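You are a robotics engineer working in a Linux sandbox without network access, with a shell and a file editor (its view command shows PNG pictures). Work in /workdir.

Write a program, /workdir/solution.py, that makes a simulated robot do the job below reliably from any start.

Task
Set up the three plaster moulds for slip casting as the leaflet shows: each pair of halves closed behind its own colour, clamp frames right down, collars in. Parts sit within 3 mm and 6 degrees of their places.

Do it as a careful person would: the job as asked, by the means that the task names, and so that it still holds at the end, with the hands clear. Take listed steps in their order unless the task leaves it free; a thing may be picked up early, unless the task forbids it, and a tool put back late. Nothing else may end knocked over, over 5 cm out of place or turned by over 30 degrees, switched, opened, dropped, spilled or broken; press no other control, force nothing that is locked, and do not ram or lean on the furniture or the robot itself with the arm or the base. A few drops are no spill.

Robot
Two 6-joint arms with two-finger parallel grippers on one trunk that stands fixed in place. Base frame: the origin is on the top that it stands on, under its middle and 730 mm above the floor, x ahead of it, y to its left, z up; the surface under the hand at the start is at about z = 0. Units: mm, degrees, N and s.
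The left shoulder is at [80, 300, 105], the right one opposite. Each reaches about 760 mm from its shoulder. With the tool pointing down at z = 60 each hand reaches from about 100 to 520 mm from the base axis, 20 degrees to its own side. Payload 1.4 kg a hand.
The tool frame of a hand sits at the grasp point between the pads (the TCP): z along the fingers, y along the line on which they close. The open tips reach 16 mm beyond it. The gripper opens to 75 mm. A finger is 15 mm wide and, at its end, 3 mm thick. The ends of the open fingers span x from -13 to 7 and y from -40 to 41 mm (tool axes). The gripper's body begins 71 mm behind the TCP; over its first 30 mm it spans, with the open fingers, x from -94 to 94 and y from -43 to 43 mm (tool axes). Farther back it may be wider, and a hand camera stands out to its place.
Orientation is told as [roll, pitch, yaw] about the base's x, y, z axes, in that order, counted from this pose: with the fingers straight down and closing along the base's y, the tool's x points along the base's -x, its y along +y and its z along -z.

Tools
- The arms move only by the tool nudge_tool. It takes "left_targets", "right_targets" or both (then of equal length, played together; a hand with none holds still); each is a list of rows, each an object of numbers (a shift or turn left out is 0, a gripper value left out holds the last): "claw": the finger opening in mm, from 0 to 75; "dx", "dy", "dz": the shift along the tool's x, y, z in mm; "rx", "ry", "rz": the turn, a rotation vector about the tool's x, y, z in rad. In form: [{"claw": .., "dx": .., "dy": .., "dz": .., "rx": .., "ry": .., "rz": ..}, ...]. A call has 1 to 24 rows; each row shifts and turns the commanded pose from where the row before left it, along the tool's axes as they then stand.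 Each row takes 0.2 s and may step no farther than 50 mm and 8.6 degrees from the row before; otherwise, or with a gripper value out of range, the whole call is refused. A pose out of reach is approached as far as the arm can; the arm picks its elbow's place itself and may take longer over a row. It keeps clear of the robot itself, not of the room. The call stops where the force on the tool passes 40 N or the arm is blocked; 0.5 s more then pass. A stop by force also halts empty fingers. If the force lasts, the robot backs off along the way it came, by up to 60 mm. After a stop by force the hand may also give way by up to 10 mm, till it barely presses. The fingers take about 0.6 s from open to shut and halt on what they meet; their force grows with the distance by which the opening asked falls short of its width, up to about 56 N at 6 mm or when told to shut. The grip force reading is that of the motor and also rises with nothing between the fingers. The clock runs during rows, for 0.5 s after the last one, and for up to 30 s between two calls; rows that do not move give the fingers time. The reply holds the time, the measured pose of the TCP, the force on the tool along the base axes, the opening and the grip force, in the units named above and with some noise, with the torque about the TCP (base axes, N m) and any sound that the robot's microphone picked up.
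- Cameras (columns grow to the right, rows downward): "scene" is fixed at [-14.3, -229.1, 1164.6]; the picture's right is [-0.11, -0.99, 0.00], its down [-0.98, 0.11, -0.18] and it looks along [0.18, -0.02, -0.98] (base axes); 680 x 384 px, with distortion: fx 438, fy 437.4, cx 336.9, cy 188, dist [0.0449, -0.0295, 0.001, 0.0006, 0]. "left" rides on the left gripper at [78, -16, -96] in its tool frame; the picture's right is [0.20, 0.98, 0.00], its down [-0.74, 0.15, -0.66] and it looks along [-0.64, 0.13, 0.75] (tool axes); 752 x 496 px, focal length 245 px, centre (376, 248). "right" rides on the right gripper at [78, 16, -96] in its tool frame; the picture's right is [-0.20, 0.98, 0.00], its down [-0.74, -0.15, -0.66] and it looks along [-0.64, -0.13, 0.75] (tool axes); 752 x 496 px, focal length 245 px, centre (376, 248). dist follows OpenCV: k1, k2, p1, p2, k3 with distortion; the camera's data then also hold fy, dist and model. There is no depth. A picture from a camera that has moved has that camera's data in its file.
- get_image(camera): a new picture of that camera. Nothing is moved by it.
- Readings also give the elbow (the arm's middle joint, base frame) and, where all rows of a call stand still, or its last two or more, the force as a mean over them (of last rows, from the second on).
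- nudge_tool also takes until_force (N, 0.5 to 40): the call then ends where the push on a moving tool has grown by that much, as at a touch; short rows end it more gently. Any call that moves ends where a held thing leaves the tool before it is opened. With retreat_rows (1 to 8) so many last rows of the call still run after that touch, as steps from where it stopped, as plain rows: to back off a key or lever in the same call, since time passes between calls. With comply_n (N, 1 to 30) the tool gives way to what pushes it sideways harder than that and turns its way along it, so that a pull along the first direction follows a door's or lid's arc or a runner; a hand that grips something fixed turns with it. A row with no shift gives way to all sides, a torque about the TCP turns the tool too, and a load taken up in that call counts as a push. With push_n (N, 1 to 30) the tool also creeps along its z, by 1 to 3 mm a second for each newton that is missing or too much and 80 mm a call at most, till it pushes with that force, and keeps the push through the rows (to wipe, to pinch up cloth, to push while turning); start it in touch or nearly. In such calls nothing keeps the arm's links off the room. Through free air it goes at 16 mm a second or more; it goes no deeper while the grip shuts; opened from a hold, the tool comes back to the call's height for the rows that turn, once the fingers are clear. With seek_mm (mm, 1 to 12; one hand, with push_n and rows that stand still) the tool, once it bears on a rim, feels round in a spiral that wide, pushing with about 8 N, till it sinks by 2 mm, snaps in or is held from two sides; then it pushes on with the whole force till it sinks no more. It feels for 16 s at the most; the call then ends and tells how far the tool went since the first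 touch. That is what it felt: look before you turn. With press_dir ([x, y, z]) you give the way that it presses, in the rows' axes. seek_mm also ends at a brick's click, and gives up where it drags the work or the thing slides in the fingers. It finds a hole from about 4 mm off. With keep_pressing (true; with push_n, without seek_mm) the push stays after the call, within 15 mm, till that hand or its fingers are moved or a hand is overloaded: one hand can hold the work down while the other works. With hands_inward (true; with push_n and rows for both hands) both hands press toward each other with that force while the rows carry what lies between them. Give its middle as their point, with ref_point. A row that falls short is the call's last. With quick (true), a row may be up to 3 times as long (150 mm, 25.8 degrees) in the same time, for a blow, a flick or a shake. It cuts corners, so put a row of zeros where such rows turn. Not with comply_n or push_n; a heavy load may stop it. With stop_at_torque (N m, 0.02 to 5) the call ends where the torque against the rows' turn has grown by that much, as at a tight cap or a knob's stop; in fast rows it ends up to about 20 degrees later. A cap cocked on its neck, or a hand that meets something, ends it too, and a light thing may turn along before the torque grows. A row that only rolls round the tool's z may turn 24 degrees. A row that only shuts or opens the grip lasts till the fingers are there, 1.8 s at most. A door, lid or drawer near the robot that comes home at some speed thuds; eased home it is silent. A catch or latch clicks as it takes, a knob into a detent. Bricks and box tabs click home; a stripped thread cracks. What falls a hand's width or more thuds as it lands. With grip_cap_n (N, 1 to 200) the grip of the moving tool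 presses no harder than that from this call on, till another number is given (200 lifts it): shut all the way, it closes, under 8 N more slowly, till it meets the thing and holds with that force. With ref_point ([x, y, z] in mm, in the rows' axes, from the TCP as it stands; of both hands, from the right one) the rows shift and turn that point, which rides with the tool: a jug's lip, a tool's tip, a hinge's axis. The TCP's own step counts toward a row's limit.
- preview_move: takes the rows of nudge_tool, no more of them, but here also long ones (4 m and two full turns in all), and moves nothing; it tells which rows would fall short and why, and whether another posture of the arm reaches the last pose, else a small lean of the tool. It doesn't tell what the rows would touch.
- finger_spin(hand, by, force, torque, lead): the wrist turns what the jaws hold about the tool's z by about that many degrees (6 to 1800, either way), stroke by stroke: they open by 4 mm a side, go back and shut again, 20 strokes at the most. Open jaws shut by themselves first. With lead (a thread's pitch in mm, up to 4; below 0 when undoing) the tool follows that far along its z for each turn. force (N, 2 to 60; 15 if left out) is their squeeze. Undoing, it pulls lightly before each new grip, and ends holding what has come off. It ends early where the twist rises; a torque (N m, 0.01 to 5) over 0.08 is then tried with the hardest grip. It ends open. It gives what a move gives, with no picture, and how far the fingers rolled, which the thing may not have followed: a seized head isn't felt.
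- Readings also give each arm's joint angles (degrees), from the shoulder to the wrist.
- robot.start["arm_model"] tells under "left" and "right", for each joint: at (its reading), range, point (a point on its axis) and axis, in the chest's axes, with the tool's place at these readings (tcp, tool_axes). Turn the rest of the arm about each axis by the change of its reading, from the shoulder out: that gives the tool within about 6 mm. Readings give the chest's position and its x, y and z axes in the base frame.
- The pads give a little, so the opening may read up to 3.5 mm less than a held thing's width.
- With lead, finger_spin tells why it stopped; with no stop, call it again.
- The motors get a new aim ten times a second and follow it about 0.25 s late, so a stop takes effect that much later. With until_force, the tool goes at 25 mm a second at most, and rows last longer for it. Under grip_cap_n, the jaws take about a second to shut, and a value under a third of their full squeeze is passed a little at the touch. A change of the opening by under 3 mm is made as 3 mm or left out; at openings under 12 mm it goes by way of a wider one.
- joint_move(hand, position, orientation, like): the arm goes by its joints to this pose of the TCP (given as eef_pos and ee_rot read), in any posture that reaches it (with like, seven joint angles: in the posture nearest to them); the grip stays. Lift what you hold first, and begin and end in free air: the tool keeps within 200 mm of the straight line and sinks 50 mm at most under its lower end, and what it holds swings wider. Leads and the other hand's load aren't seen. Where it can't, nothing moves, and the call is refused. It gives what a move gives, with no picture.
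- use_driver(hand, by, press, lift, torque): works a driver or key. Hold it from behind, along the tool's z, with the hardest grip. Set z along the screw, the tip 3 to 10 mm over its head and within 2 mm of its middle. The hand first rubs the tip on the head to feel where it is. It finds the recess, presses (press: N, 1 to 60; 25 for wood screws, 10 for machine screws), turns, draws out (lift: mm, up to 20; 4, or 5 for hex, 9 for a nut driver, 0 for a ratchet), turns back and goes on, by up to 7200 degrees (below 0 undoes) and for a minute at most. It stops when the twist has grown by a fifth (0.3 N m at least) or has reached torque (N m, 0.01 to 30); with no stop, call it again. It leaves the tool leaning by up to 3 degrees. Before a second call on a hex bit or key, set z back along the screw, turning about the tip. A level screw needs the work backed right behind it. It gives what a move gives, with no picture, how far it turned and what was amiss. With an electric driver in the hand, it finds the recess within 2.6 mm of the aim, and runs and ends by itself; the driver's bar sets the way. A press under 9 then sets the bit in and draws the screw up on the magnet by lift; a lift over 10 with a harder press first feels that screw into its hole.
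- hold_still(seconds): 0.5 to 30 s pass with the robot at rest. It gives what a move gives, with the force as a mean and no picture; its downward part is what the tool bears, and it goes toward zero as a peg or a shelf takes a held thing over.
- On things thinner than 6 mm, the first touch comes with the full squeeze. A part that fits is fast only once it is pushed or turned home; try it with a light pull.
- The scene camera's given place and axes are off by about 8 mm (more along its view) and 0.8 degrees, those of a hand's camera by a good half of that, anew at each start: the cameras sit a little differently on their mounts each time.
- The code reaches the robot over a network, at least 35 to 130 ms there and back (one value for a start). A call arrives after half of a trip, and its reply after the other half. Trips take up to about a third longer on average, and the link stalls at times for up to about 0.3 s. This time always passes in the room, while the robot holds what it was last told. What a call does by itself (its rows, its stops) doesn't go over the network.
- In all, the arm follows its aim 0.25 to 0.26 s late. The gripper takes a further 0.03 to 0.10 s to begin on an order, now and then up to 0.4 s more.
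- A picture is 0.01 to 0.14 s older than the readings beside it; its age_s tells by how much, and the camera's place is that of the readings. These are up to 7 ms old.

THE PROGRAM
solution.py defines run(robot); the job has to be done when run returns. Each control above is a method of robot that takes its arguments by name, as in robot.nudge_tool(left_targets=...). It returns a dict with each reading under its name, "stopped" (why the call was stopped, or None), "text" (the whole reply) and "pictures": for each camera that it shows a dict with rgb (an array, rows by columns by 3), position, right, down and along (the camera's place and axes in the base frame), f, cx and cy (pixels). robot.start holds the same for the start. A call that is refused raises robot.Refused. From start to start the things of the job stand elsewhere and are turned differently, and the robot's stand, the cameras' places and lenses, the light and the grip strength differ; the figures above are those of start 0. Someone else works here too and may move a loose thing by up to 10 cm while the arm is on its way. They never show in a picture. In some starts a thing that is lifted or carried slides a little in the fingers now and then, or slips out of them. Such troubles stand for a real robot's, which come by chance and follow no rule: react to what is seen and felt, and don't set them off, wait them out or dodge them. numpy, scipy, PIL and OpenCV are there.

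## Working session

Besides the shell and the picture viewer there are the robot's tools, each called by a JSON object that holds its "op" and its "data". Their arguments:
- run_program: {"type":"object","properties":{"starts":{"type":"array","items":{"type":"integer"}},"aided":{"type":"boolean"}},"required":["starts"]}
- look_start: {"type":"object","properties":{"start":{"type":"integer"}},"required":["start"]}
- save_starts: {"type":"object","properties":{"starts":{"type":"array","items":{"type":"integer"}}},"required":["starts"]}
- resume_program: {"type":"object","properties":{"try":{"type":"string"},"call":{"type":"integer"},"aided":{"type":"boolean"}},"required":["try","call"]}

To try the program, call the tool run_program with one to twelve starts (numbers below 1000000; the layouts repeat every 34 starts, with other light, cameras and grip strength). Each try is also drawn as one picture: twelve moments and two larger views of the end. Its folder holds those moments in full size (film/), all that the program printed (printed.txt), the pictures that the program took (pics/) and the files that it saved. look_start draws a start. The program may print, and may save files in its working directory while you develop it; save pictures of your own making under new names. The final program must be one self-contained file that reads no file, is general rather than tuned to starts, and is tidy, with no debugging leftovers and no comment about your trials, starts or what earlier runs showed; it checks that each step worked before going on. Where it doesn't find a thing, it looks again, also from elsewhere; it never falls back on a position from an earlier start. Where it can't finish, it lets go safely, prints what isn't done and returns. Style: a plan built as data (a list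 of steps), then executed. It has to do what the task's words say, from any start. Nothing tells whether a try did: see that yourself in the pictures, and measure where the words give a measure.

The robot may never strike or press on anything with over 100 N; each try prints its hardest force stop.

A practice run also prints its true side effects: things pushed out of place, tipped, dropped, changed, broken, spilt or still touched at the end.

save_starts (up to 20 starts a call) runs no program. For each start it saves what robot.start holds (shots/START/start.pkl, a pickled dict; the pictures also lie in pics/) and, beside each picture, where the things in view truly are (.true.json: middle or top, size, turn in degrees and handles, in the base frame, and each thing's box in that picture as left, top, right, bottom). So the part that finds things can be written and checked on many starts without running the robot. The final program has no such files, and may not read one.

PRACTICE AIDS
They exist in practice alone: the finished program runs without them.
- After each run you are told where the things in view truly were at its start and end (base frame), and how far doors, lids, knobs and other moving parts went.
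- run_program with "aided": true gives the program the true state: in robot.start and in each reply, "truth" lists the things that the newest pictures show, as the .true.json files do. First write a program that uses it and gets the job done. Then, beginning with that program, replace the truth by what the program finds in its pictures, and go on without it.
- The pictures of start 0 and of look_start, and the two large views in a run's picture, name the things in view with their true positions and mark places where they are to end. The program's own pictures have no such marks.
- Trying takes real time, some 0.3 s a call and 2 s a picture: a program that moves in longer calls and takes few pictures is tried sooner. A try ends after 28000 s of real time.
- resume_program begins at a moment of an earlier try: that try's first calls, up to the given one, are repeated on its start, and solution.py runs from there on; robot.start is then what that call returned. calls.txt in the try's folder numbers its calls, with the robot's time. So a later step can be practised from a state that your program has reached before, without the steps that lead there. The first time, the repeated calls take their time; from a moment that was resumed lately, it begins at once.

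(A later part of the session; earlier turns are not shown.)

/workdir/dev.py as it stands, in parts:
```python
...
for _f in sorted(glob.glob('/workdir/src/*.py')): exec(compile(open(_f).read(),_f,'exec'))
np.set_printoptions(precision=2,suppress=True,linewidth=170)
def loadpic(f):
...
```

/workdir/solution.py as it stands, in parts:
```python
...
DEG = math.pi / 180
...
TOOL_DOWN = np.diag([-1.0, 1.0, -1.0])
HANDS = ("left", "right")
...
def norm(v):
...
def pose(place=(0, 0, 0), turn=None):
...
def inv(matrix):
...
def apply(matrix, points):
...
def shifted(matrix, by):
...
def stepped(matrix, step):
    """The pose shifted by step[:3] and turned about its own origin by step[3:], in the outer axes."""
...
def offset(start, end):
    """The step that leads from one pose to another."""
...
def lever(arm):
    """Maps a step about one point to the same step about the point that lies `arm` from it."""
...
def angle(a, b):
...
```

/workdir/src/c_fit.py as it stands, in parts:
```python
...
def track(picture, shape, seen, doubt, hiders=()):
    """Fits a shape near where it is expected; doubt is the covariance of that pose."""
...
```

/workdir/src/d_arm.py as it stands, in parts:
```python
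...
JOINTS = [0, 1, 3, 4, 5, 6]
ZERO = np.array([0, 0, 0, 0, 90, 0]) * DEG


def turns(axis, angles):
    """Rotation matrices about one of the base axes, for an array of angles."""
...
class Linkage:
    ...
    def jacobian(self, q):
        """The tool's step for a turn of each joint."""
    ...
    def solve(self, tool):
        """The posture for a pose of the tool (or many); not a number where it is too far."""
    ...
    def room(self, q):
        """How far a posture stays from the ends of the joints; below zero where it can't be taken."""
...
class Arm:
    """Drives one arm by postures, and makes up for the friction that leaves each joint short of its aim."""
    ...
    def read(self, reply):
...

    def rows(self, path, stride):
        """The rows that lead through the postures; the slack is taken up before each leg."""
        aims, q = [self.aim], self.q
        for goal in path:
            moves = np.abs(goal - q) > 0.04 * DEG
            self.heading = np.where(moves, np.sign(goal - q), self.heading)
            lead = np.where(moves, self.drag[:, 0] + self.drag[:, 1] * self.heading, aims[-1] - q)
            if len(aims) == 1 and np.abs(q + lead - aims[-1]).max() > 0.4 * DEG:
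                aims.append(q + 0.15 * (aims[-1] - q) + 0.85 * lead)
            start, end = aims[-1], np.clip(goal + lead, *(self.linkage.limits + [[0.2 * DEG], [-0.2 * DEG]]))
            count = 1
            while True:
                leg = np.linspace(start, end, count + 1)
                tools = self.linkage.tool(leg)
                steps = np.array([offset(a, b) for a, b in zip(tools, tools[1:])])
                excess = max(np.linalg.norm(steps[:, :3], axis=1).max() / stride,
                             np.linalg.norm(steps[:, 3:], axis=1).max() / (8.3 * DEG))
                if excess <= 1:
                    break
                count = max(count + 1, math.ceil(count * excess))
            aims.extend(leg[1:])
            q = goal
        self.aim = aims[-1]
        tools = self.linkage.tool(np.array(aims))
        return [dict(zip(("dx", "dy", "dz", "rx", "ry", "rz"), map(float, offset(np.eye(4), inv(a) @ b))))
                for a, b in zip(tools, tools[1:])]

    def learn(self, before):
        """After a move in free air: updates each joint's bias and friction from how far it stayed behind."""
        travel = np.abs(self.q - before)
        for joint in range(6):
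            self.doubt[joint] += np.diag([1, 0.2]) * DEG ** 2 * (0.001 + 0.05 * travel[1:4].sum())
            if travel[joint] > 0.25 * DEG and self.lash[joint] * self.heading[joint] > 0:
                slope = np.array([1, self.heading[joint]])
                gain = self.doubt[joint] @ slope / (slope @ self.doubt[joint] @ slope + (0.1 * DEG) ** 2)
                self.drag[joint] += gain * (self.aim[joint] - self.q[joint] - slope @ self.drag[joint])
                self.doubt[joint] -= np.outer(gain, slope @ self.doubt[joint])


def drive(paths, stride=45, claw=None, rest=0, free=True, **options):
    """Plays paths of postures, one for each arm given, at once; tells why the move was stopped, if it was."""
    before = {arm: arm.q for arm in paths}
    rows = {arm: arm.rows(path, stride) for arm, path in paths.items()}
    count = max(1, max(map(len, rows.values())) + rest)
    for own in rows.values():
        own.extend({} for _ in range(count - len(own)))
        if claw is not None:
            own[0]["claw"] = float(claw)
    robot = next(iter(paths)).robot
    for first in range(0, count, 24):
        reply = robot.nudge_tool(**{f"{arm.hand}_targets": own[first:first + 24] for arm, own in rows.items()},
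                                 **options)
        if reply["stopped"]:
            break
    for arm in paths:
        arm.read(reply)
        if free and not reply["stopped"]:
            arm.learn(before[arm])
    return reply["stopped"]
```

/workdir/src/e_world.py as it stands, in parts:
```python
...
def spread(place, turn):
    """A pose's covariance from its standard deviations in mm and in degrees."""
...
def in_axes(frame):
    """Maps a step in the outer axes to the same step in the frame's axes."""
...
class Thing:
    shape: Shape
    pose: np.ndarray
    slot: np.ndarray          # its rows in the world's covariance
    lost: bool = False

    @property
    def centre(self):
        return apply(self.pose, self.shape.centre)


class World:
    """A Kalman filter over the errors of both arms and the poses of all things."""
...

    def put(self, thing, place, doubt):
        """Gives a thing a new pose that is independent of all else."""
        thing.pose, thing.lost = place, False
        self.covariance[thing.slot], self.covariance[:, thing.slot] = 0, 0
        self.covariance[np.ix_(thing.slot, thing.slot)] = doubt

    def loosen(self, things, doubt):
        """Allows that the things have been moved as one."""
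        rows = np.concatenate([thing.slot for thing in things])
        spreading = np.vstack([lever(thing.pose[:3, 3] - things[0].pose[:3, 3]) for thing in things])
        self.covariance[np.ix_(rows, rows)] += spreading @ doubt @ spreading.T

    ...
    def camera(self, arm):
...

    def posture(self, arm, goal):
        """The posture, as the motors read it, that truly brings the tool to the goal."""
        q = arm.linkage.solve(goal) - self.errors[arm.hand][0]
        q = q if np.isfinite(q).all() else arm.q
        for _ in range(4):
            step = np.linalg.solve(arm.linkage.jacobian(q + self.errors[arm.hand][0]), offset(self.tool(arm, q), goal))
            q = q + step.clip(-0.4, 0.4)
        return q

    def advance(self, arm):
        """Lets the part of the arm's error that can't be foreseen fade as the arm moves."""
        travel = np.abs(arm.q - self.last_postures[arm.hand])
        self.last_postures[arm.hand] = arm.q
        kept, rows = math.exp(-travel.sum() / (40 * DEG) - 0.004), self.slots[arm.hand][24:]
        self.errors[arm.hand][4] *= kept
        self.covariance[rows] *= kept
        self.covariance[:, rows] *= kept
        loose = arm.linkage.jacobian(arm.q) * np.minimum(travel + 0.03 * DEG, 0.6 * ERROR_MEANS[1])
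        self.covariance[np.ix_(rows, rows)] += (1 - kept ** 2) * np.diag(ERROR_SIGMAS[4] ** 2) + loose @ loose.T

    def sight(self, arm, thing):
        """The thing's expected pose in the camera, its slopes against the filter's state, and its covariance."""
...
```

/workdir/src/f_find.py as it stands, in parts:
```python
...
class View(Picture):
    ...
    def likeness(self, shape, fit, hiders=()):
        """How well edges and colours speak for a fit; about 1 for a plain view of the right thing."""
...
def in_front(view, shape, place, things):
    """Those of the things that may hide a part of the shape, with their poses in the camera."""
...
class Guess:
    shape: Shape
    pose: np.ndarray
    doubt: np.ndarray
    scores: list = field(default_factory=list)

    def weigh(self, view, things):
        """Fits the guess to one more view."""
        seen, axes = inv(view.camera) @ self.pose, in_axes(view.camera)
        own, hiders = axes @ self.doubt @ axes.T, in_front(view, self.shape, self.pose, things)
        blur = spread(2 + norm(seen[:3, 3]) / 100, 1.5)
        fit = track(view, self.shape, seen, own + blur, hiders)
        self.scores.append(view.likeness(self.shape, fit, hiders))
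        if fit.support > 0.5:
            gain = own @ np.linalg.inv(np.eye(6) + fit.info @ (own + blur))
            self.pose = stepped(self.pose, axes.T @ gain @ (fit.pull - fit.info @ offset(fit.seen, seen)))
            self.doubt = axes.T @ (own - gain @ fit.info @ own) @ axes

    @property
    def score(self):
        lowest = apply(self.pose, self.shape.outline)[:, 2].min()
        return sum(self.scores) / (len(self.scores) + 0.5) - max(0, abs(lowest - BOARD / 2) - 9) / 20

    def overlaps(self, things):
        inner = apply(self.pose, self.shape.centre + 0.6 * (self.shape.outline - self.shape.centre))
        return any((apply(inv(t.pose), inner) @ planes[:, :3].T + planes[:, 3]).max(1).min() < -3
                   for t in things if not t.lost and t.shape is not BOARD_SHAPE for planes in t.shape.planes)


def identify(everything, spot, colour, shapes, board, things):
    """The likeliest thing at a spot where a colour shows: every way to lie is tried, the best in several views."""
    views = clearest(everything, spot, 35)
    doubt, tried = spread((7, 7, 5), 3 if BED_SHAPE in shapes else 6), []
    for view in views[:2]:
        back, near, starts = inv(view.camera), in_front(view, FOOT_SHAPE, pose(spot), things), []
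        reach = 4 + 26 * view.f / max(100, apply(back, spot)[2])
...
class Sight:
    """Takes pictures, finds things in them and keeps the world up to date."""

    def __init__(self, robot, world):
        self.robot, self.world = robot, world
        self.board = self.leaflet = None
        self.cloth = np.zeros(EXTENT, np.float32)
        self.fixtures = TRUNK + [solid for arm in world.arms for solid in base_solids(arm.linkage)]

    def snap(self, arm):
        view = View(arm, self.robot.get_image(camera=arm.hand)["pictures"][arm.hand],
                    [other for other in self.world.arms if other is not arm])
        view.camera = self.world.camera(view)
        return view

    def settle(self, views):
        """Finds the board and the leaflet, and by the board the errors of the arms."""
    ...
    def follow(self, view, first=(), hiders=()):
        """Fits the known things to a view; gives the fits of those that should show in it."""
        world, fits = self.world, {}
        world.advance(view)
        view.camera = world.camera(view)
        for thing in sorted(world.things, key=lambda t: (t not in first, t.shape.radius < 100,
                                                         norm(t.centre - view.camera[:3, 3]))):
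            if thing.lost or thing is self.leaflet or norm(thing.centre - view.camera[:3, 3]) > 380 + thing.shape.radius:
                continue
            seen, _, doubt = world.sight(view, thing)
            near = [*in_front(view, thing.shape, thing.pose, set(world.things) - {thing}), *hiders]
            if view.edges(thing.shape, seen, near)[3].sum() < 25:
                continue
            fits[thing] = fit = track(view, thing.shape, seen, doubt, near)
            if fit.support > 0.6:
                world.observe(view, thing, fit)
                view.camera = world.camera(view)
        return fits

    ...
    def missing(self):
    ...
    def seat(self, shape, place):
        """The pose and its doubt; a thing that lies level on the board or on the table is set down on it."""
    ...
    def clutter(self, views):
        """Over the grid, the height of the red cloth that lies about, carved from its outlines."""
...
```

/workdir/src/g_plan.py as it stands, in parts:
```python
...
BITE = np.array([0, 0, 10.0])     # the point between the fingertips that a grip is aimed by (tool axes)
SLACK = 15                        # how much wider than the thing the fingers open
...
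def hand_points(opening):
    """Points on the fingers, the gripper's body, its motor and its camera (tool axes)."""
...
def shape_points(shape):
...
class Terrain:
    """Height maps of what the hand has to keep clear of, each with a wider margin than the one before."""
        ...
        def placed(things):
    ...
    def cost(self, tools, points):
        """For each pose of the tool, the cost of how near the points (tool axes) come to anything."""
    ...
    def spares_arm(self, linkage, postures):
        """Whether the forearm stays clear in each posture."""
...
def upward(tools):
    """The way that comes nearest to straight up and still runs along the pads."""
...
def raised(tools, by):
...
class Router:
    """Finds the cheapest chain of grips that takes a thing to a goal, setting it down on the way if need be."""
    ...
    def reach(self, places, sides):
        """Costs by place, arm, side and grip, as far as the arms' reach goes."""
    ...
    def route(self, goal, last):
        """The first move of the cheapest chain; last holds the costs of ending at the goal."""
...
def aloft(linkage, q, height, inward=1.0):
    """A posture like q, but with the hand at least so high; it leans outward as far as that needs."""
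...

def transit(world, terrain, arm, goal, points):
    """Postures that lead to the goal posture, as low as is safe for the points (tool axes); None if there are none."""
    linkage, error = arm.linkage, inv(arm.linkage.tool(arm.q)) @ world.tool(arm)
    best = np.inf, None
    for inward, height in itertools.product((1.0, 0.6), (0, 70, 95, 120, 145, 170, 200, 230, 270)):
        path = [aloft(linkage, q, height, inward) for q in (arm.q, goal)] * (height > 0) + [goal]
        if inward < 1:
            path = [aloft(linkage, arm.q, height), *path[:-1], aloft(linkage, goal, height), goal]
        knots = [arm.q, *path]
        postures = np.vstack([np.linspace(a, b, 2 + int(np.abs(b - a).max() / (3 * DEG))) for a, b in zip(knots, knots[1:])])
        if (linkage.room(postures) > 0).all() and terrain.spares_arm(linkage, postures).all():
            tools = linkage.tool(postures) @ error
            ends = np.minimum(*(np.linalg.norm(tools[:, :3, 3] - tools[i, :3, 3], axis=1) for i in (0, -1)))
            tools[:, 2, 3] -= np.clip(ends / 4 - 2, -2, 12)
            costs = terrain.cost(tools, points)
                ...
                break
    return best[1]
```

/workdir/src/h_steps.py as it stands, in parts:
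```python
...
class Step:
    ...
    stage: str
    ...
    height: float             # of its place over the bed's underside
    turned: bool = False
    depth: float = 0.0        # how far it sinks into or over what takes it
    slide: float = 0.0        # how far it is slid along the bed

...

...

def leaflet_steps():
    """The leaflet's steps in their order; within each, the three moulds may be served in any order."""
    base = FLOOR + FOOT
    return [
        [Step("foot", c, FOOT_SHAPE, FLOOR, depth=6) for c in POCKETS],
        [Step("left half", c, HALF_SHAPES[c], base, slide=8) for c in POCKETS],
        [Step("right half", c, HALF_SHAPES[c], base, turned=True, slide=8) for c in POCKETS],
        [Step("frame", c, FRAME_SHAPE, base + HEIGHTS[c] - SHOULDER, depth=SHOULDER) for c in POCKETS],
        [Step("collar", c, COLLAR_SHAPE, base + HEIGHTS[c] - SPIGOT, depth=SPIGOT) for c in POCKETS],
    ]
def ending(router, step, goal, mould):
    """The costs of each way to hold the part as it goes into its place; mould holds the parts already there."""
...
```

```bash
cd /workdir && python - <<'E'
s=open('/workdir/src/d_arm.py').read()
i=s.index("    def rows(self, path, stride):");j=s.index("            count = 1\n")
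s=s[:i]+'''    @property
    def link(self):
        """The posture of the links, which trail their motors by the play."""
        return self.q - self.play * self.lash

    def rows(self, path, stride):
        """The rows that lead the links through the postures; the slack is taken up before the first leg."""
        aims, q = [self.aim], self.link
        for goal in path:
            moves = np.abs(goal - q) > np.where((goal - q) * self.heading < 0, LEAST_REVERSAL, 0.03 * DEG)
            self.heading = np.where(moves, np.sign(goal - q), self.heading)
            lead = np.where(moves, self.drag[:, 0] + (self.drag[:, 1] + self.play) * self.heading, aims[-1] - q)
            goal = np.where(moves, goal, q)
            if len(aims) == 1 and np.abs(q + lead - aims[-1]).max() > 0.4 * DEG:
                aims.append(self.within(q + 0.15 * (aims[-1] - q) + 0.85 * lead))
            start, end = aims[-1], self.within(goal + lead)
'''+s[j:]
s=s.replace('''    def learn(self, before):''','''    def within(self, q):
        return np.clip(q, self.linkage.limits[0] + 1.5 * DEG, self.linkage.limits[1] - 1.5 * DEG)

    def learn(self, before, settled):''')
s=s.replace("if travel[joint] > 0.25 * DEG and self.lash[joint] * self.heading[joint] > 0:","if (settled or joint < 3) and travel[joint] > 0.25 * DEG and self.lash[joint] * self.heading[joint] > 0:")
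s=s.replace("ZERO = np.array([0, 0, 0, 0, 90, 0]) * DEG\n","ZERO = np.array([0, 0, 0, 0, 90, 0]) * DEG\nLEAST_REVERSAL = np.array([0.1, 0.15, 0.15, 0.1, 0.12, 0.45]) * DEG\n")
i=s.index("    for arm in paths:\n        arm.read(reply)")
s=s[:i]+'''    for arm, path in paths.items():
        for passed in path[:-1]:
            arm.reach(passed)
        arm.read(reply)
        if reply["stopped"]:
            arm.aim, arm.heading = arm.q.copy(), np.zeros(6)
            arm.doubt[:, 0, 0] += (0.7 * DEG) ** 2
        elif free:
            arm.learn(before[arm], rest > 1)
    log("drive", [a.hand for a in paths], count, reply["clock"], reply["stopped"], reply.get("sound"), np.round(arm.force), arm.opening)  #DEV
    return reply["stopped"]
'''
open('/workdir/src/d_arm.py','w').write(s)

s=open('/workdir/src/e_world.py').read()
i=s.index("    def put(self");j=s.index("    def loosen(")
s=s[:i]+'''    def put(self, thing, place, doubt, base=None):
        """Gives a thing a new pose, whose doubt is its own or comes on top of that of the thing that it stands on."""
        thing.pose, thing.lost, thing.misses = place, False, 0
        self.covariance[thing.slot], self.covariance[:, thing.slot] = 0, 0
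        if base:
            arm = lever(place[:3, 3] - base.pose[:3, 3])
            self.covariance[thing.slot] = arm @ self.covariance[base.slot]
            self.covariance[:, thing.slot] = self.covariance[:, base.slot] @ arm.T
        self.covariance[np.ix_(thing.slot, thing.slot)] += doubt

'''+s[j:]
s=s.replace("    lost: bool = False\n","    lost: bool = False        # its place is not known, or it is in a hand\n    misses: int = 0           # how often in a row it did not show where it should\n")
i=s.index("    def posture(self");j=s.index("    def advance(")
s=s[:i]+'''    def posture(self, arm, goal, frame=np.eye(4), slack=None):
        """The posture that truly brings a frame that rides on the tool to the goal.

        Given some slack, the big joints, which move by jerks, stay at rest where the others will do.
        """
        offsets = self.errors[arm.hand][0]
        fresh = arm.linkage.solve(goal @ inv(frame)) - offsets
        tries = [] if slack is None else [(arm.link, [3, 4, 5]), (arm.link, [1, 3, 4, 5])]
        weights = np.ones(6) if slack is None else 1 / slack
        for q, joints in [*tries, (fresh if np.isfinite(fresh).all() else arm.link, list(range(6)))]:
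            q = q.copy()
            for _ in range(5):
                tool = self.tool(arm, q)
                error = weights * offset(tool @ frame, goal)
                slopes = weights[:, None] * (lever(tool[:3, :3] @ frame[:3, 3]) @ arm.linkage.jacobian(q + offsets))
                q[joints] += np.linalg.lstsq(slopes[:, joints], error, rcond=None)[0].clip(-0.3, 0.3)
            if np.abs(error).max() < 0.75 and arm.linkage.room(q) > 2 * DEG:
                break
        return q

'''+s[j:]
open('/workdir/src/e_world.py','w').write(s)

s=open('/workdir/src/f_find.py').read()
s=s.replace('''                view.camera = world.camera(view)
        return fits
''','''                view.camera, thing.misses = world.camera(view), 0
            elif fit.support < 0.35 and fit.length * thing.shape.spacing > 4 * thing.shape.radius:
                thing.misses += 1
        log_view(view, fits, hiders)  #DEV
        return fits
''')
s=s.replace("        view.camera = self.world.camera(view)\n        return view","        view.camera = self.world.camera(view)\n        note_view(view)  #DEV\n        return view")
open('/workdir/src/f_find.py','w').write(s)

s=open('/workdir/src/g_plan.py').read()
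s=s.replace('''    linkage, error = arm.linkage, inv(arm.linkage.tool(arm.q)) @ world.tool(arm)
''','''    linkage, error = arm.linkage, inv(arm.linkage.tool(arm.link)) @ world.tool(arm)
''').replace("for q in (arm.q, goal)]","for q in (arm.link, goal)]").replace("aloft(linkage, arm.q, height)","aloft(linkage, arm.link, height)").replace("knots = [arm.q, *path]","knots = [arm.link, *path]")
s=s.replace("def transit(world, terrain, arm, goal, points):","def transit(world, terrain, arm, goal, points, lowest=0):").replace("(0, 70, 95, 120, 145, 170, 200, 230, 270)):","np.unique(np.maximum(lowest, [0, 70, 95, 120, 145, 170, 200, 230, 270]))):")
s=s.replace('''    return best[1]
''','''    return best[1]


def lookout(linkage, swing, out, height, lean, roll):
    """A posture high over the table; swing and roll count toward the arm's own side."""
    side = np.sign(linkage.base[1])
    turn = turns(2, side * swing * DEG)
    q = linkage.solve(pose(linkage.base + turn @ (out, 0, height), turn @ turns(1, -lean * DEG) @ TOOL_DOWN))
    return np.r_[q[:5], side * roll * DEG]


def viewpoints(world, terrain, spot, count, arms):
    """Arms and postures from which a hand camera sees a spot well, each from another side."""
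    options = []
    for arm in arms:
        family = np.array([lookout(arm.linkage, swing, out, *level, roll) for swing, out, level, roll in itertools.product(
            range(-105, 106, 15), (170, 230, 290, 350, 410), ((200, 14), (160, 8), (160, 25)), range(-110, 111, 55))])
        family = family[arm.linkage.room(family) > 3 * DEG]
        tools = arm.linkage.tool(family + world.errors[arm.hand][0])
        rays = spot - (tools @ arm.mount)[:, :3, 3]
        own = (rays[:, None] @ tools[:, :3, :3])[:, 0]
        good = (np.abs(np.arctan2(-own[:, 0], own[:, 2]) - 21 * DEG) < 9 * DEG) & (np.abs(own[:, 1]) < 0.4 * own[:, 2])
        if good.any():
            good[good] = (terrain.cost(tools[good] - 15 * np.outer(np.eye(4)[2], np.eye(4)[3]), hand_points(75)) == 0) \\
                & terrain.spares_arm(arm.linkage, family[good])
        options += [(arm, q, ray) for q, ray in zip(family[good], rays[good])]
    chosen = []
    while options and len(chosen) < count:
        options.sort(key=lambda o: norm(o[2]) - 250 * min([angle(o[2], c[2]) for c in chosen] + [0.7]))
        chosen.append(options.pop(0))
    return [(arm, q) for arm, q, _ in chosen]
''')
open('/workdir/src/g_plan.py','w').write(s)
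E
cat > src/i_hands.py <<'E'


# ---------------------------------------------------------------- picking and placing

class Trouble(Exception):
    """A move did not go as meant."""


SURVEY = [(0, 300, 205, 14, 0), (0, 170, 200, 14, 0), (45, 170, 200, 14, 0), (90, 170, 200, 14, 0),
          (45, 280, 205, 14, 0), (45, 260, 205, 14, 110), (-10, 280, 205, 14, 70), (-40, 280, 205, 14, 0),
          (-45, 170, 200, 14, 0), (-90, 170, 200, 14, 0), (-45, 230, 205, 14, -110)]
PARKED = (40, 170, 200, 14, 0)
SQUEEZE = 30
AT_BITE = pose(BITE)


def slack(across, height, tilt, yaw):
    return np.array([across, across, height, tilt * DEG, tilt * DEG, yaw * DEG])


@dataclass
class Load:
    thing: Thing
    pose: np.ndarray          # in the tool's axes
    width: float

    def doubt(self, scale=1.0):
        """It may slide and swing between the pads, but stays flat against them."""
        arm = lever(self.pose[:3, 3] - BITE)
        return arm @ spread((scale, 0.4, scale), (0.6, 2 * scale, 0.6)) @ arm.T


class Hands:
    """Moves the arms, one at a time, by what their cameras see."""

    def __init__(self, robot):
        self.arms = [Arm(robot, hand) for hand in HANDS]
        self.world = World(self.arms)
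        self.sight = Sight(robot, self.world)
        self.arm, self.load = None, None

    def go(self, path, **options):
        stopped = drive({self.arm: path}, **options)
        if self.load and self.arm.opening < self.load.width - 9:
            thing, self.load = self.load.thing, None
            thing.pose = pose(self.world.tool(self.arm)[:3, 3] * (1, 1, 0))
            raise Trouble(f"the {thing.shape.name} slipped out")
        if stopped:
            raise Trouble(f"the {self.arm.hand} arm was stopped: {stopped}")

    def travel(self, goal, without=(), **options):
        """Takes the working arm to a posture, around whatever is in the way."""
        other = next(arm for arm in self.arms if arm is not self.arm)
        points = hand_points(round(self.arm.opening / 5) * 5)
        if self.load:
            points = np.vstack([points, apply(self.load.pose, shape_points(self.load.thing.shape))])
        path = transit(self.world, Terrain(self.sight, without, other), self.arm, goal, points, 0 if self.load else 120)
        if path is None or self.arm.linkage.room(goal) < 0:
            raise Trouble("there is no free way")
        log("travel", self.arm.hand, [self.arm.linkage.tool(q)[:3, 3].round() for q in path])  #DEV
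        self.go([q for q in path for _ in range(2)], stride=32 if self.load else 45, **options)

    def use(self, arm):
        """Makes an arm the working one, and parks the other."""
        if self.arm not in (None, arm):
            self.travel(lookout(self.arm.linkage, *PARKED), claw=75)
        self.arm = arm

    def survey(self):
        """Both cameras look over their halves of the table."""
        self.use(None)
        views = []
        for stand in SURVEY:
            paths = {arm: [lookout(arm.linkage, *stand)] for arm in self.arms}
            if not views:
                for arm, path in paths.items():
                    path.insert(0, np.r_[arm.q[0], path[0][1:5], arm.q[5]])
            if drive(paths, claw=75, rest=2):
                raise Trouble("an arm was stopped while looking about")
            views += [self.sight.snap(arm) for arm in self.arms]
        drive({arm: [lookout(arm.linkage, *PARKED)] for arm in self.arms})
        return views

    def views_of(self, spot, count):
        """Pictures of a spot from several sides, taken one by one."""
        stands = viewpoints(self.world, Terrain(self.sight), spot, count, self.arms)
        for arm, q in sorted(stands, key=lambda stand: stand[0] is not self.arm):
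            self.use(arm)
            self.travel(q, claw=75, rest=2)
            yield self.look()[0]

    def look(self, *first):
        """Takes a picture with the working hand; gives it with the fits of the things in it."""
        view, hiders = self.sight.snap(self.arm), []
        if self.load:
            shape, axes = self.load.thing.shape, in_axes(view.mount)
            seen, fits = inv(view.mount) @ self.load.pose, []
            near = in_front(view, shape, view.camera @ seen, self.world.things)
            for scale in (1, 4):
                fits.append(track(view, shape, seen, axes @ self.load.doubt(scale) @ axes.T, near))
                if fits[0].support > 0.75:
                    break
            best = fits[-1] if fits[-1].support > fits[0].support + 0.06 else fits[0]
            log("load", [round(f.support, 2) for f in fits], show(offset(self.load.pose, view.mount @ best.seen)))  #DEV
            if best.support > 0.45:
                self.load.pose = view.mount @ best.seen
            hiders = [(shape, inv(view.mount) @ self.load.pose)]
        return view, self.sight.follow(view, first, hiders)

    @property
    def frame(self):
        """What the hand is steered by: its load, or else the point between its fingertips."""
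        return self.load.pose if self.load else AT_BITE

    def error(self, goal):
        return offset(self.world.tool(self.arm) @ self.frame, goal)

    def steer(self, goal, within, stride=12, rest=3, **options):
        """A short, straight move to the goal."""
        q, start = self.world.posture(self.arm, goal, self.frame, within), self.world.tool(self.arm) @ self.frame
        if self.arm.linkage.room(q) < -2 * DEG or np.abs(q - self.arm.q).max() > 45 * DEG:
            raise Trouble("the goal is out of reach")
        path = [q]
        if norm(goal[:3, 3] - start[:3, 3]) > 30:
            path.insert(0, self.world.posture(self.arm, stepped(start, offset(start, goal) / 2), self.frame))
        log("steer", show(offset(start, goal)), ((q - self.arm.link) / DEG).round(2))  #DEV
        self.go(path, stride=stride, rest=rest, **options)

    def align(self, goal, within, watched, tries=5):
        """Steers and looks until the hand is at the goal, which is worked out anew after each look."""
        for _ in range(tries):
            if (np.abs(self.error(goal())) < within).all():
                break
            self.steer(goal(), within)
            self.look(*watched)
        log("aligned", show(self.error(goal())))  #DEV
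        return (np.abs(self.error(goal())) < 2.5 * within).all()

    def rise(self, by, **options):
        """Draws the hand up along its pads, as far as the wrist allows."""
        tool = self.world.tool(self.arm)
        path = [self.world.posture(self.arm, raised(tool, height)) for height in np.linspace(0, by, 5)[1:]]
        path = [q for q in path if self.arm.linkage.room(q) > DEG and np.abs(q - self.arm.q).max() < 45 * DEG]
        if len(path) < 4:
            path.append(aloft(self.arm.linkage, path[-1] if path else self.arm.link, tool[2, 3] + by))
        self.go(path, stride=15, **options)

    def confirm(self, thing, doubt):
        """Looks whether a thing is still there, though it may have been shifted by so much."""
        self.world.loosen([thing], doubt)
        view, fits = self.look(thing)
        near = in_front(view, thing.shape, thing.pose, set(self.world.things) - {thing})
        log("confirm", thing in fits and (fits[thing].support, view.likeness(thing.shape, fits[thing], near)))  #DEV
        if thing in fits and (fits[thing].support < 0.45 or view.likeness(thing.shape, fits[thing], near) < 0.1):
            thing.lost = True
            raise Trouble(f"the {thing.shape.name} is not where it was")

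    def straddle(self, thing, tool_in_thing, width, beside=()):
        """Brings the open fingers down on both sides of a thing."""
        def goal(height=0.0):
            return raised(thing.pose @ tool_in_thing, height) @ AT_BITE

        def clear():
            up = upward(goal())
            return max((apply(t.pose, t.shape.outline) @ up).max() for t in (thing, *beside)) - goal()[:3, 3] @ up + 10

        high = goal(clear() + 45)
        q = self.world.posture(self.arm, high, AT_BITE)
        if self.arm.linkage.room(q) < 3 * DEG or norm(offset(self.world.tool(self.arm, q) @ AT_BITE, high)) > 1:
            q = aloft(self.arm.linkage, self.world.posture(self.arm, goal(), AT_BITE), high[2, 3] + 8)
        self.travel(q, claw=min(75, width + SLACK), rest=2)
        self.confirm(thing, spread((4, 4, 0.2), (0.2, 0.2, 4)))
        self.steer(goal(clear() + 6), None, stride=20)
        self.confirm(thing, spread((1.5, 1.5, 0.2), (0.2, 0.2, 1.5)))
        if not self.align(lambda: goal(clear() + 6), slack(2.5, 6, 3, 3), [thing], 3):
            raise Trouble(f"the fingers can't be brought over the {thing.shape.name}")
        self.steer(goal(1), None)
        self.confirm(thing, spread((1, 1, 0.2), (0.2, 0.2, 1)))
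        if not self.align(goal, slack(1.2, 1.6, 3, 2.5), [thing], 3):
            raise Trouble(f"the fingers don't get down beside the {thing.shape.name}")

    def pick(self, thing, move):
        self.use(move.arm)
        self.straddle(thing, move.pick, move.grip.width)
        strayed = offset(move.twin @ move.grip.pose @ AT_BITE, inv(thing.pose) @ self.world.tool(self.arm) @ AT_BITE)
        strayed = in_axes(move.twin @ move.grip.pose) @ strayed * (1, 0, 1, 0, 1, 0)
        self.go([self.arm.link], claw=0, rest=4, free=False, grip_cap_n=SQUEEZE)
        log("closed", self.arm.opening, show(strayed))  #DEV
        if not -6 < self.arm.opening - move.grip.width < 2.5:
            self.let_go(move.grip.width)
            thing.lost = True
            raise Trouble(f"the {thing.shape.name} was not gripped well")
        self.load = Load(thing, inv(move.grip.pose @ AT_BITE @ stepped(np.eye(4), strayed) @ inv(AT_BITE)), move.grip.width)
        thing.lost = True
        self.rise(28, rest=2)
        self.look()

    def let_go(self, width):
        self.load = None
        self.go([self.arm.link], claw=min(75, width + SLACK), rest=3, free=False)

    def release(self, base=None):
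        """Opens the fingers, draws back and looks where the thing has come to rest."""
        thing, width, place = self.load.thing, self.load.width, self.world.tool(self.arm) @ self.load.pose
        bite = apply(self.world.tool(self.arm), BITE)
        self.let_go(width)
        self.world.put(thing, place, spread((2, 2, 2.5), 3), base)
        self.rise(apply(place, thing.shape.outline)[:, 2].max() - bite[2] + 25, rest=2)
        self.confirm(thing, spread(0.1, 0.1))

    def bring(self, goal, height, watched, without=()):
        """Carries the load to some height over the goal."""
        self.travel(self.world.posture(self.arm, shifted(goal, height * Z), self.frame), without, rest=2)
        self.look(*watched)

    def press(self, goal, watched, pushes=(2.5, 5), enough=0.9):
        """Lowers the load onto its goal, the arm's own give making the push; tells how far it stays above."""
        for push in pushes:
            self.steer(shifted(goal(), -push * Z), slack(0.5, 1, 2.5, 1), stride=5, free=False)
            self.look(*watched)
            log("pressed", push, show(self.error(goal())))  #DEV
            if -self.error(goal())[2] < enough:
                break
        return -self.error(goal())[2]

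    def set_down(self, goal):
        """Stands the load on level ground."""
        self.bring(goal, 22, ())
        self.align(lambda: shifted(goal, 7 * Z), slack(5, 3, 2, 6), (), 2)
        spot = (self.world.tool(self.arm) @ self.frame)[:2, 3]
        self.press(lambda: pose([*spot, goal[2, 3]], goal[:3, :3]), (), enough=1.2)
        thing = self.load.thing
        self.release()
        self.world.put(thing, *self.sight.seat(thing.shape, thing.pose))

    def insert(self, goal, depth, watched):
        """Lowers the load into or over what takes it; where it lands on the rim, tries a little to the side."""
        self.bring(goal(), depth + 16, watched)
        for aside in (0 * X, 0 * X, X, -X, Y, -Y):
            def mouth(height):
                return goal() @ pose(aside + (depth + height) * Z)
            self.align(lambda: mouth(3.5), slack(0.45, 1.6, 2, 0.8), watched)
            self.press(lambda: mouth(-3), watched, (2,))
            if -self.error(goal())[2] < depth - 2.2:
                return self.press(goal, watched, (2.5, 6, 12, 20)) < 1.8
        return False

    def slide_in(self, goal, way, watched):
        """Stands the load a little short of its goal and slides it home along its own x."""
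        def short(by, height=0.0):
            return goal() @ pose((-by, 0, height))

        self.bring(short(way), 22, watched)
        self.align(lambda: short(way, 4), slack(0.8, 1.8, 1.5, 1), watched)
        self.press(lambda: short(way), watched, (1, 3), 0.6)
        for _ in range(5):
            error = in_axes(goal()) @ self.error(goal())
            log("sliding", show(error))  #DEV
            if (np.abs(error) < slack(0.6, 1.0, 2.5, 1.2)).all():
                break
            self.steer(short(3.5 if error[0] > 5 else -0.3, -0.7), slack(0.4, 1, 2.5, 0.8), stride=3, free=False)
            self.look(*watched)
        return (np.abs(self.error(goal())) < slack(2, 2, 4, 3)).all()
E
cat > src/j_job.py <<'E'


# ---------------------------------------------------------------- the job

class Job:
    def __init__(self, robot, stages):
        self.hands, self.stages = Hands(robot), stages
        self.world, self.sight = self.hands.world, self.hands.sight
        self.placed, self.barred = {}, {}

    @property
    def bed(self):
        return next(thing for thing in self.world.things if thing.shape is BED_SHAPE)

    def mould(self, colour):
        return [thing for step, thing in self.placed.items() if step.colour == colour]

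    def misfit(self, step, thing):
        """How a thing lies against the step's place, in the bed's axes."""
        seen = inv(self.bed.pose) @ thing.pose
        errors = np.array([offset(step.place, seen @ twin) for twin in thing.shape.twins])
        return errors[np.abs(errors[:, 5]).argmin()] * (1, 1, 1, 1, 1, thing.shape is not COLLAR_SHAPE)

    def goal(self, step):
        """The step's place, lined up with the parts that it has to fit."""
        partners = [self.misfit(other, thing) for other, thing in self.placed.items()
                    if other.colour == step.colour and other.stage in step.fits]
        return self.bed.pose @ stepped(step.place, np.mean(partners or [np.zeros(6)], 0) * (1, 1, 0, 0, 0, 1))

    def take_stock(self):
        views = self.hands.survey()
        self.sight.settle(views)
        self.sight.take_stock(views)
        self.sight.cloth = self.sight.clutter(views)
        log_scene(self)  #DEV

    def find_lost(self):
        """Looks again for things that are not where they were: first around that place, then all over the table."""
        for thing in self.world.things:
            if thing.lost:
                views = []
                for view in self.hands.views_of(np.r_[thing.centre[:2], 20], 6):
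                    views.append(view)
                    if len(views) > 2:
                        self.sight.take_stock(views)
                    if not thing.lost:
                        break
        if self.sight.missing():
            self.sight.take_stock(self.hands.survey())
        log_scene(self)  #DEV

    def choose(self, steps):
        """The cheapest next move for any of the steps, with its step and its thing."""
        options = []
        for thing in self.world.things:
            if not thing.lost and thing not in self.placed.values() and any(thing.shape is s.shape for s in steps):
                router = Router(self.sight, thing, self.barred.get(thing, ()))
                for step in steps:
                    if step.shape is thing.shape:
                        goal = self.bed.pose @ step.place
                        move = router.route(goal, ending(router, step, goal, self.mould(step.colour)))
                        options += [(move, step, thing)] * (move is not None)
        return min(options, key=lambda option: option[0].cost, default=None)

    def do(self, move, step, thing):
        hands = self.hands
        log("== DO", step, move.arm.hand, move.final, round(move.cost, 1), thing.centre.round(), round(angle(move.grip.pose[:3, 2], -Z) / DEG))  #DEV
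        hands.pick(thing, move)
        if not move.final:
            return hands.set_down(move.goal)
        side, watched = inv(self.bed.pose @ step.place) @ move.goal, [self.bed, *self.mould(step.colour)]
        side = min(thing.shape.twins, key=lambda twin: norm(offset(twin, side)[3:]))
        if step.slide:
            hands.slide_in(lambda: self.goal(step), step.slide, watched)
        else:
            hands.insert(lambda: self.goal(step) @ side, step.depth, watched)
        self.world.loosen([self.bed, *self.placed.values()], spread((0.7, 0.7, 0.05), (0.02, 0.02, 0.3)))
        hands.release(self.bed)
        error = self.misfit(step, thing)
        log("== RESULT", step, show(error))  #DEV
        if (np.abs(error) > slack(2.2, 2, 3.5, 4)).any():
            raise Trouble(f"the {step} does not sit right")
        self.placed[step] = thing
        seated = self.bed.pose @ stepped(step.place, error * (1, 1, 0, 0, 0, 1))
        self.world.put(thing, seated, spread((0.8, 0.8, 0.2), (0.2, 0.2, 1.2)), self.bed)

    def recover(self):
        if self.hands.load:
            self.hands.release()
        elif self.hands.arm:
            self.hands.let_go(self.hands.arm.opening if self.hands.arm.opening > 20 else 75)
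            self.hands.rise(50)

    def run(self):
        self.take_stock()
        troubles = 0
        for stage in self.stages:
            while (steps := [step for step in stage if step not in self.placed]) and troubles < 6:
                try:
                    if self.sight.missing():
                        self.find_lost()
                    choice = self.choose(steps)
                    if choice is None:
                        raise Trouble("nothing can be reached")
                    self.do(*choice)
                except Trouble as trouble:
                    log("== TROUBLE", trouble)  #DEV
                    troubles += 1
                    self.recover()
        self.hands.use(None)


def run(robot):
    Job(robot, leaflet_steps()).run()
E
python - <<'E'
s=open('/workdir/src/h_steps.py').read()
s=s.replace("    turned: bool = False\n","    fits: tuple = ()          # the earlier stages that it is lined up with\n    turned: bool = False\n")
s=s.replace("base, slide=8)",'base, ("foot",), slide=8)').replace("base, turned=True",'base, ("left half",), turned=True').replace("- SHOULDER, depth","- SHOULDER, halves, depth").replace("- SPIGOT, depth","- SPIGOT, halves, depth").replace("    base = FLOOR + FOOT\n",'    base, halves = FLOOR + FOOT, ("left half", "right half")\n')
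open('/workdir/src/h_steps.py','w').write(s)
E
cat > x_dev.py <<'E'
import pickle as _pk, time as _tm, traceback as _tb
_L=dict(f=None,views=[],n=0,scenes=[],stages=5)
def show(e): return '['+' '.join('%.1f'%v for v in np.asarray(e)*[1,1,1,57.3,57.3,57.3])+']'
def log(*a):
    if _L['f']: 
        with np.printoptions(precision=2,suppress=True,linewidth=200): print(*['%.2f'%x if isinstance(x,float) else x for x in a],file=_L['f'],flush=True)
def note_view(v): v.n=_L['n'];_L['n']+=1
def log_view(v,fits,hiders):
    if not _L['f']: return
    _L['views'].append(dict(n=v.n,hand=v.hand,q=v.q,lash=v.lash,camera=v.camera,mount=v.mount,fits=[(t.shape.name,f.seen,f.support,f.length,inv(v.camera)@t.pose) for t,f in fits.items()],load=[(s.name,T) for s,T in hiders]))
    if v.n>21: log('look',v.n,' '.join('%s:%d'%(t.shape.name.replace(' half','')[:5],100*f.support) for t,f in list(fits.items())[:7]))
def log_scene(job):
    _L['scenes'].append(dict(things=[(t.shape.name,t.pose) for t in job.world.things if not t.lost],H=job.sight.cloth,errors={k:v.copy() for k,v in job.world.errors.items()}))
    log('== SCENE missing',[s.name for s in job.sight.missing()])
_run=globals().get('run')
def run(robot):
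    _L['f']=open('log.txt','w');t0=_tm.process_time()
    try: _run(robot)
    except Exception: log('== CRASH',_tb.format_exc());print('CRASH')
    finally:
        log('== END cpu',_tm.process_time()-t0);_pk.dump(dict(views=_L['views'],scenes=_L['scenes'],start={k:v for k,v in robot.start.items() if k!='pictures'}),open('log.pkl','wb'))
E
cat > build.py <<'E'
import sys,glob,re
# build.py dev [extra.py ...] | final
s=''.join(open(f).read() for f in sorted(glob.glob('/workdir/src/*.py')))
if sys.argv[1]=='final': s=''.join(l for l in s.splitlines(True) if not l.rstrip().endswith('#DEV'))
else:
    for f in sys.argv[2:]+['/workdir/x_dev.py']: s+='\n\n'+open(f).read()
open('/workdir/solution.py','w').write(s)
E
sed -i "s|^np.set_printoptions|exec(open('/workdir/x_dev.py').read())\nnp.set_printoptions|" dev.py
cat > x_short.py <<'E'
_steps=leaflet_steps
def leaflet_steps(): return _steps()[:1]
E
python build.py dev x_short.py && python -m pyflakes solution.py 2>&1 | head; grep -n "clock\|sound" runs/010*/calls.txt | head -3; python -c "
import pickle;d=pickle.load(open('shots/0/start.pkl','rb'));print(d.keys())"
```

```text
python3.13: No module named pyflakes
dict_keys(['stopped', 'text', 'clock', 'left_eef_pos', 'left_ee_rot', 'left_contact_force', 'left_wrist_torque', 'left_grip_width', 'left_finger_force', 'left_joint angles', 'left_elbow', 'right_eef_pos', 'right_ee_rot', 'right_contact_force', 'right_wrist_torque', 'right_grip_width', 'right_finger_force', 'right_joint angles', 'right_elbow', 'chest position', 'chest axes', 'pictures', 'arm_model'])
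```

```bash
cd /workdir; ls; wc -l src/*.py
```

```text
P.json
build.py
cams.pkl
col.pkl
col2.pkl
common.py
dev.py
fingerV.npy
head0.py
kin0.py
kinres.pkl
mont.py
o0.txt
o1.txt
obs.pkl
old
pics
reach.py
runs
scenes
sheet.py
shots
solution.py
src
start0
t0.py
t_board.py
t_col.py
t_col2.py
t_ctl.py
t_ctl2.py
t_ctl3.py
t_dbg.py
t_find.py
t_finger.py
t_finger2.py
t_fitall.py
t_fric.py
t_kin.py
t_kin2.py
t_kin3.py
t_leaf.py
t_lk.py
t_map.py
t_model.py
t_params.py
t_plan.py
t_shape.py
t_why.py
t_world.py
tab.py
v
x_ctl.py
x_dev.py
x_short.py
x_survey.py
   94 src/a_math.py
  207 src/b_shapes.py
  216 src/c_fit.py
  189 src/d_arm.py
  135 src/e_world.py
  373 src/f_find.py
  337 src/g_plan.py
   48 src/h_steps.py
  263 src/i_hands.py
  114 src/j_job.py
 1976 total
```

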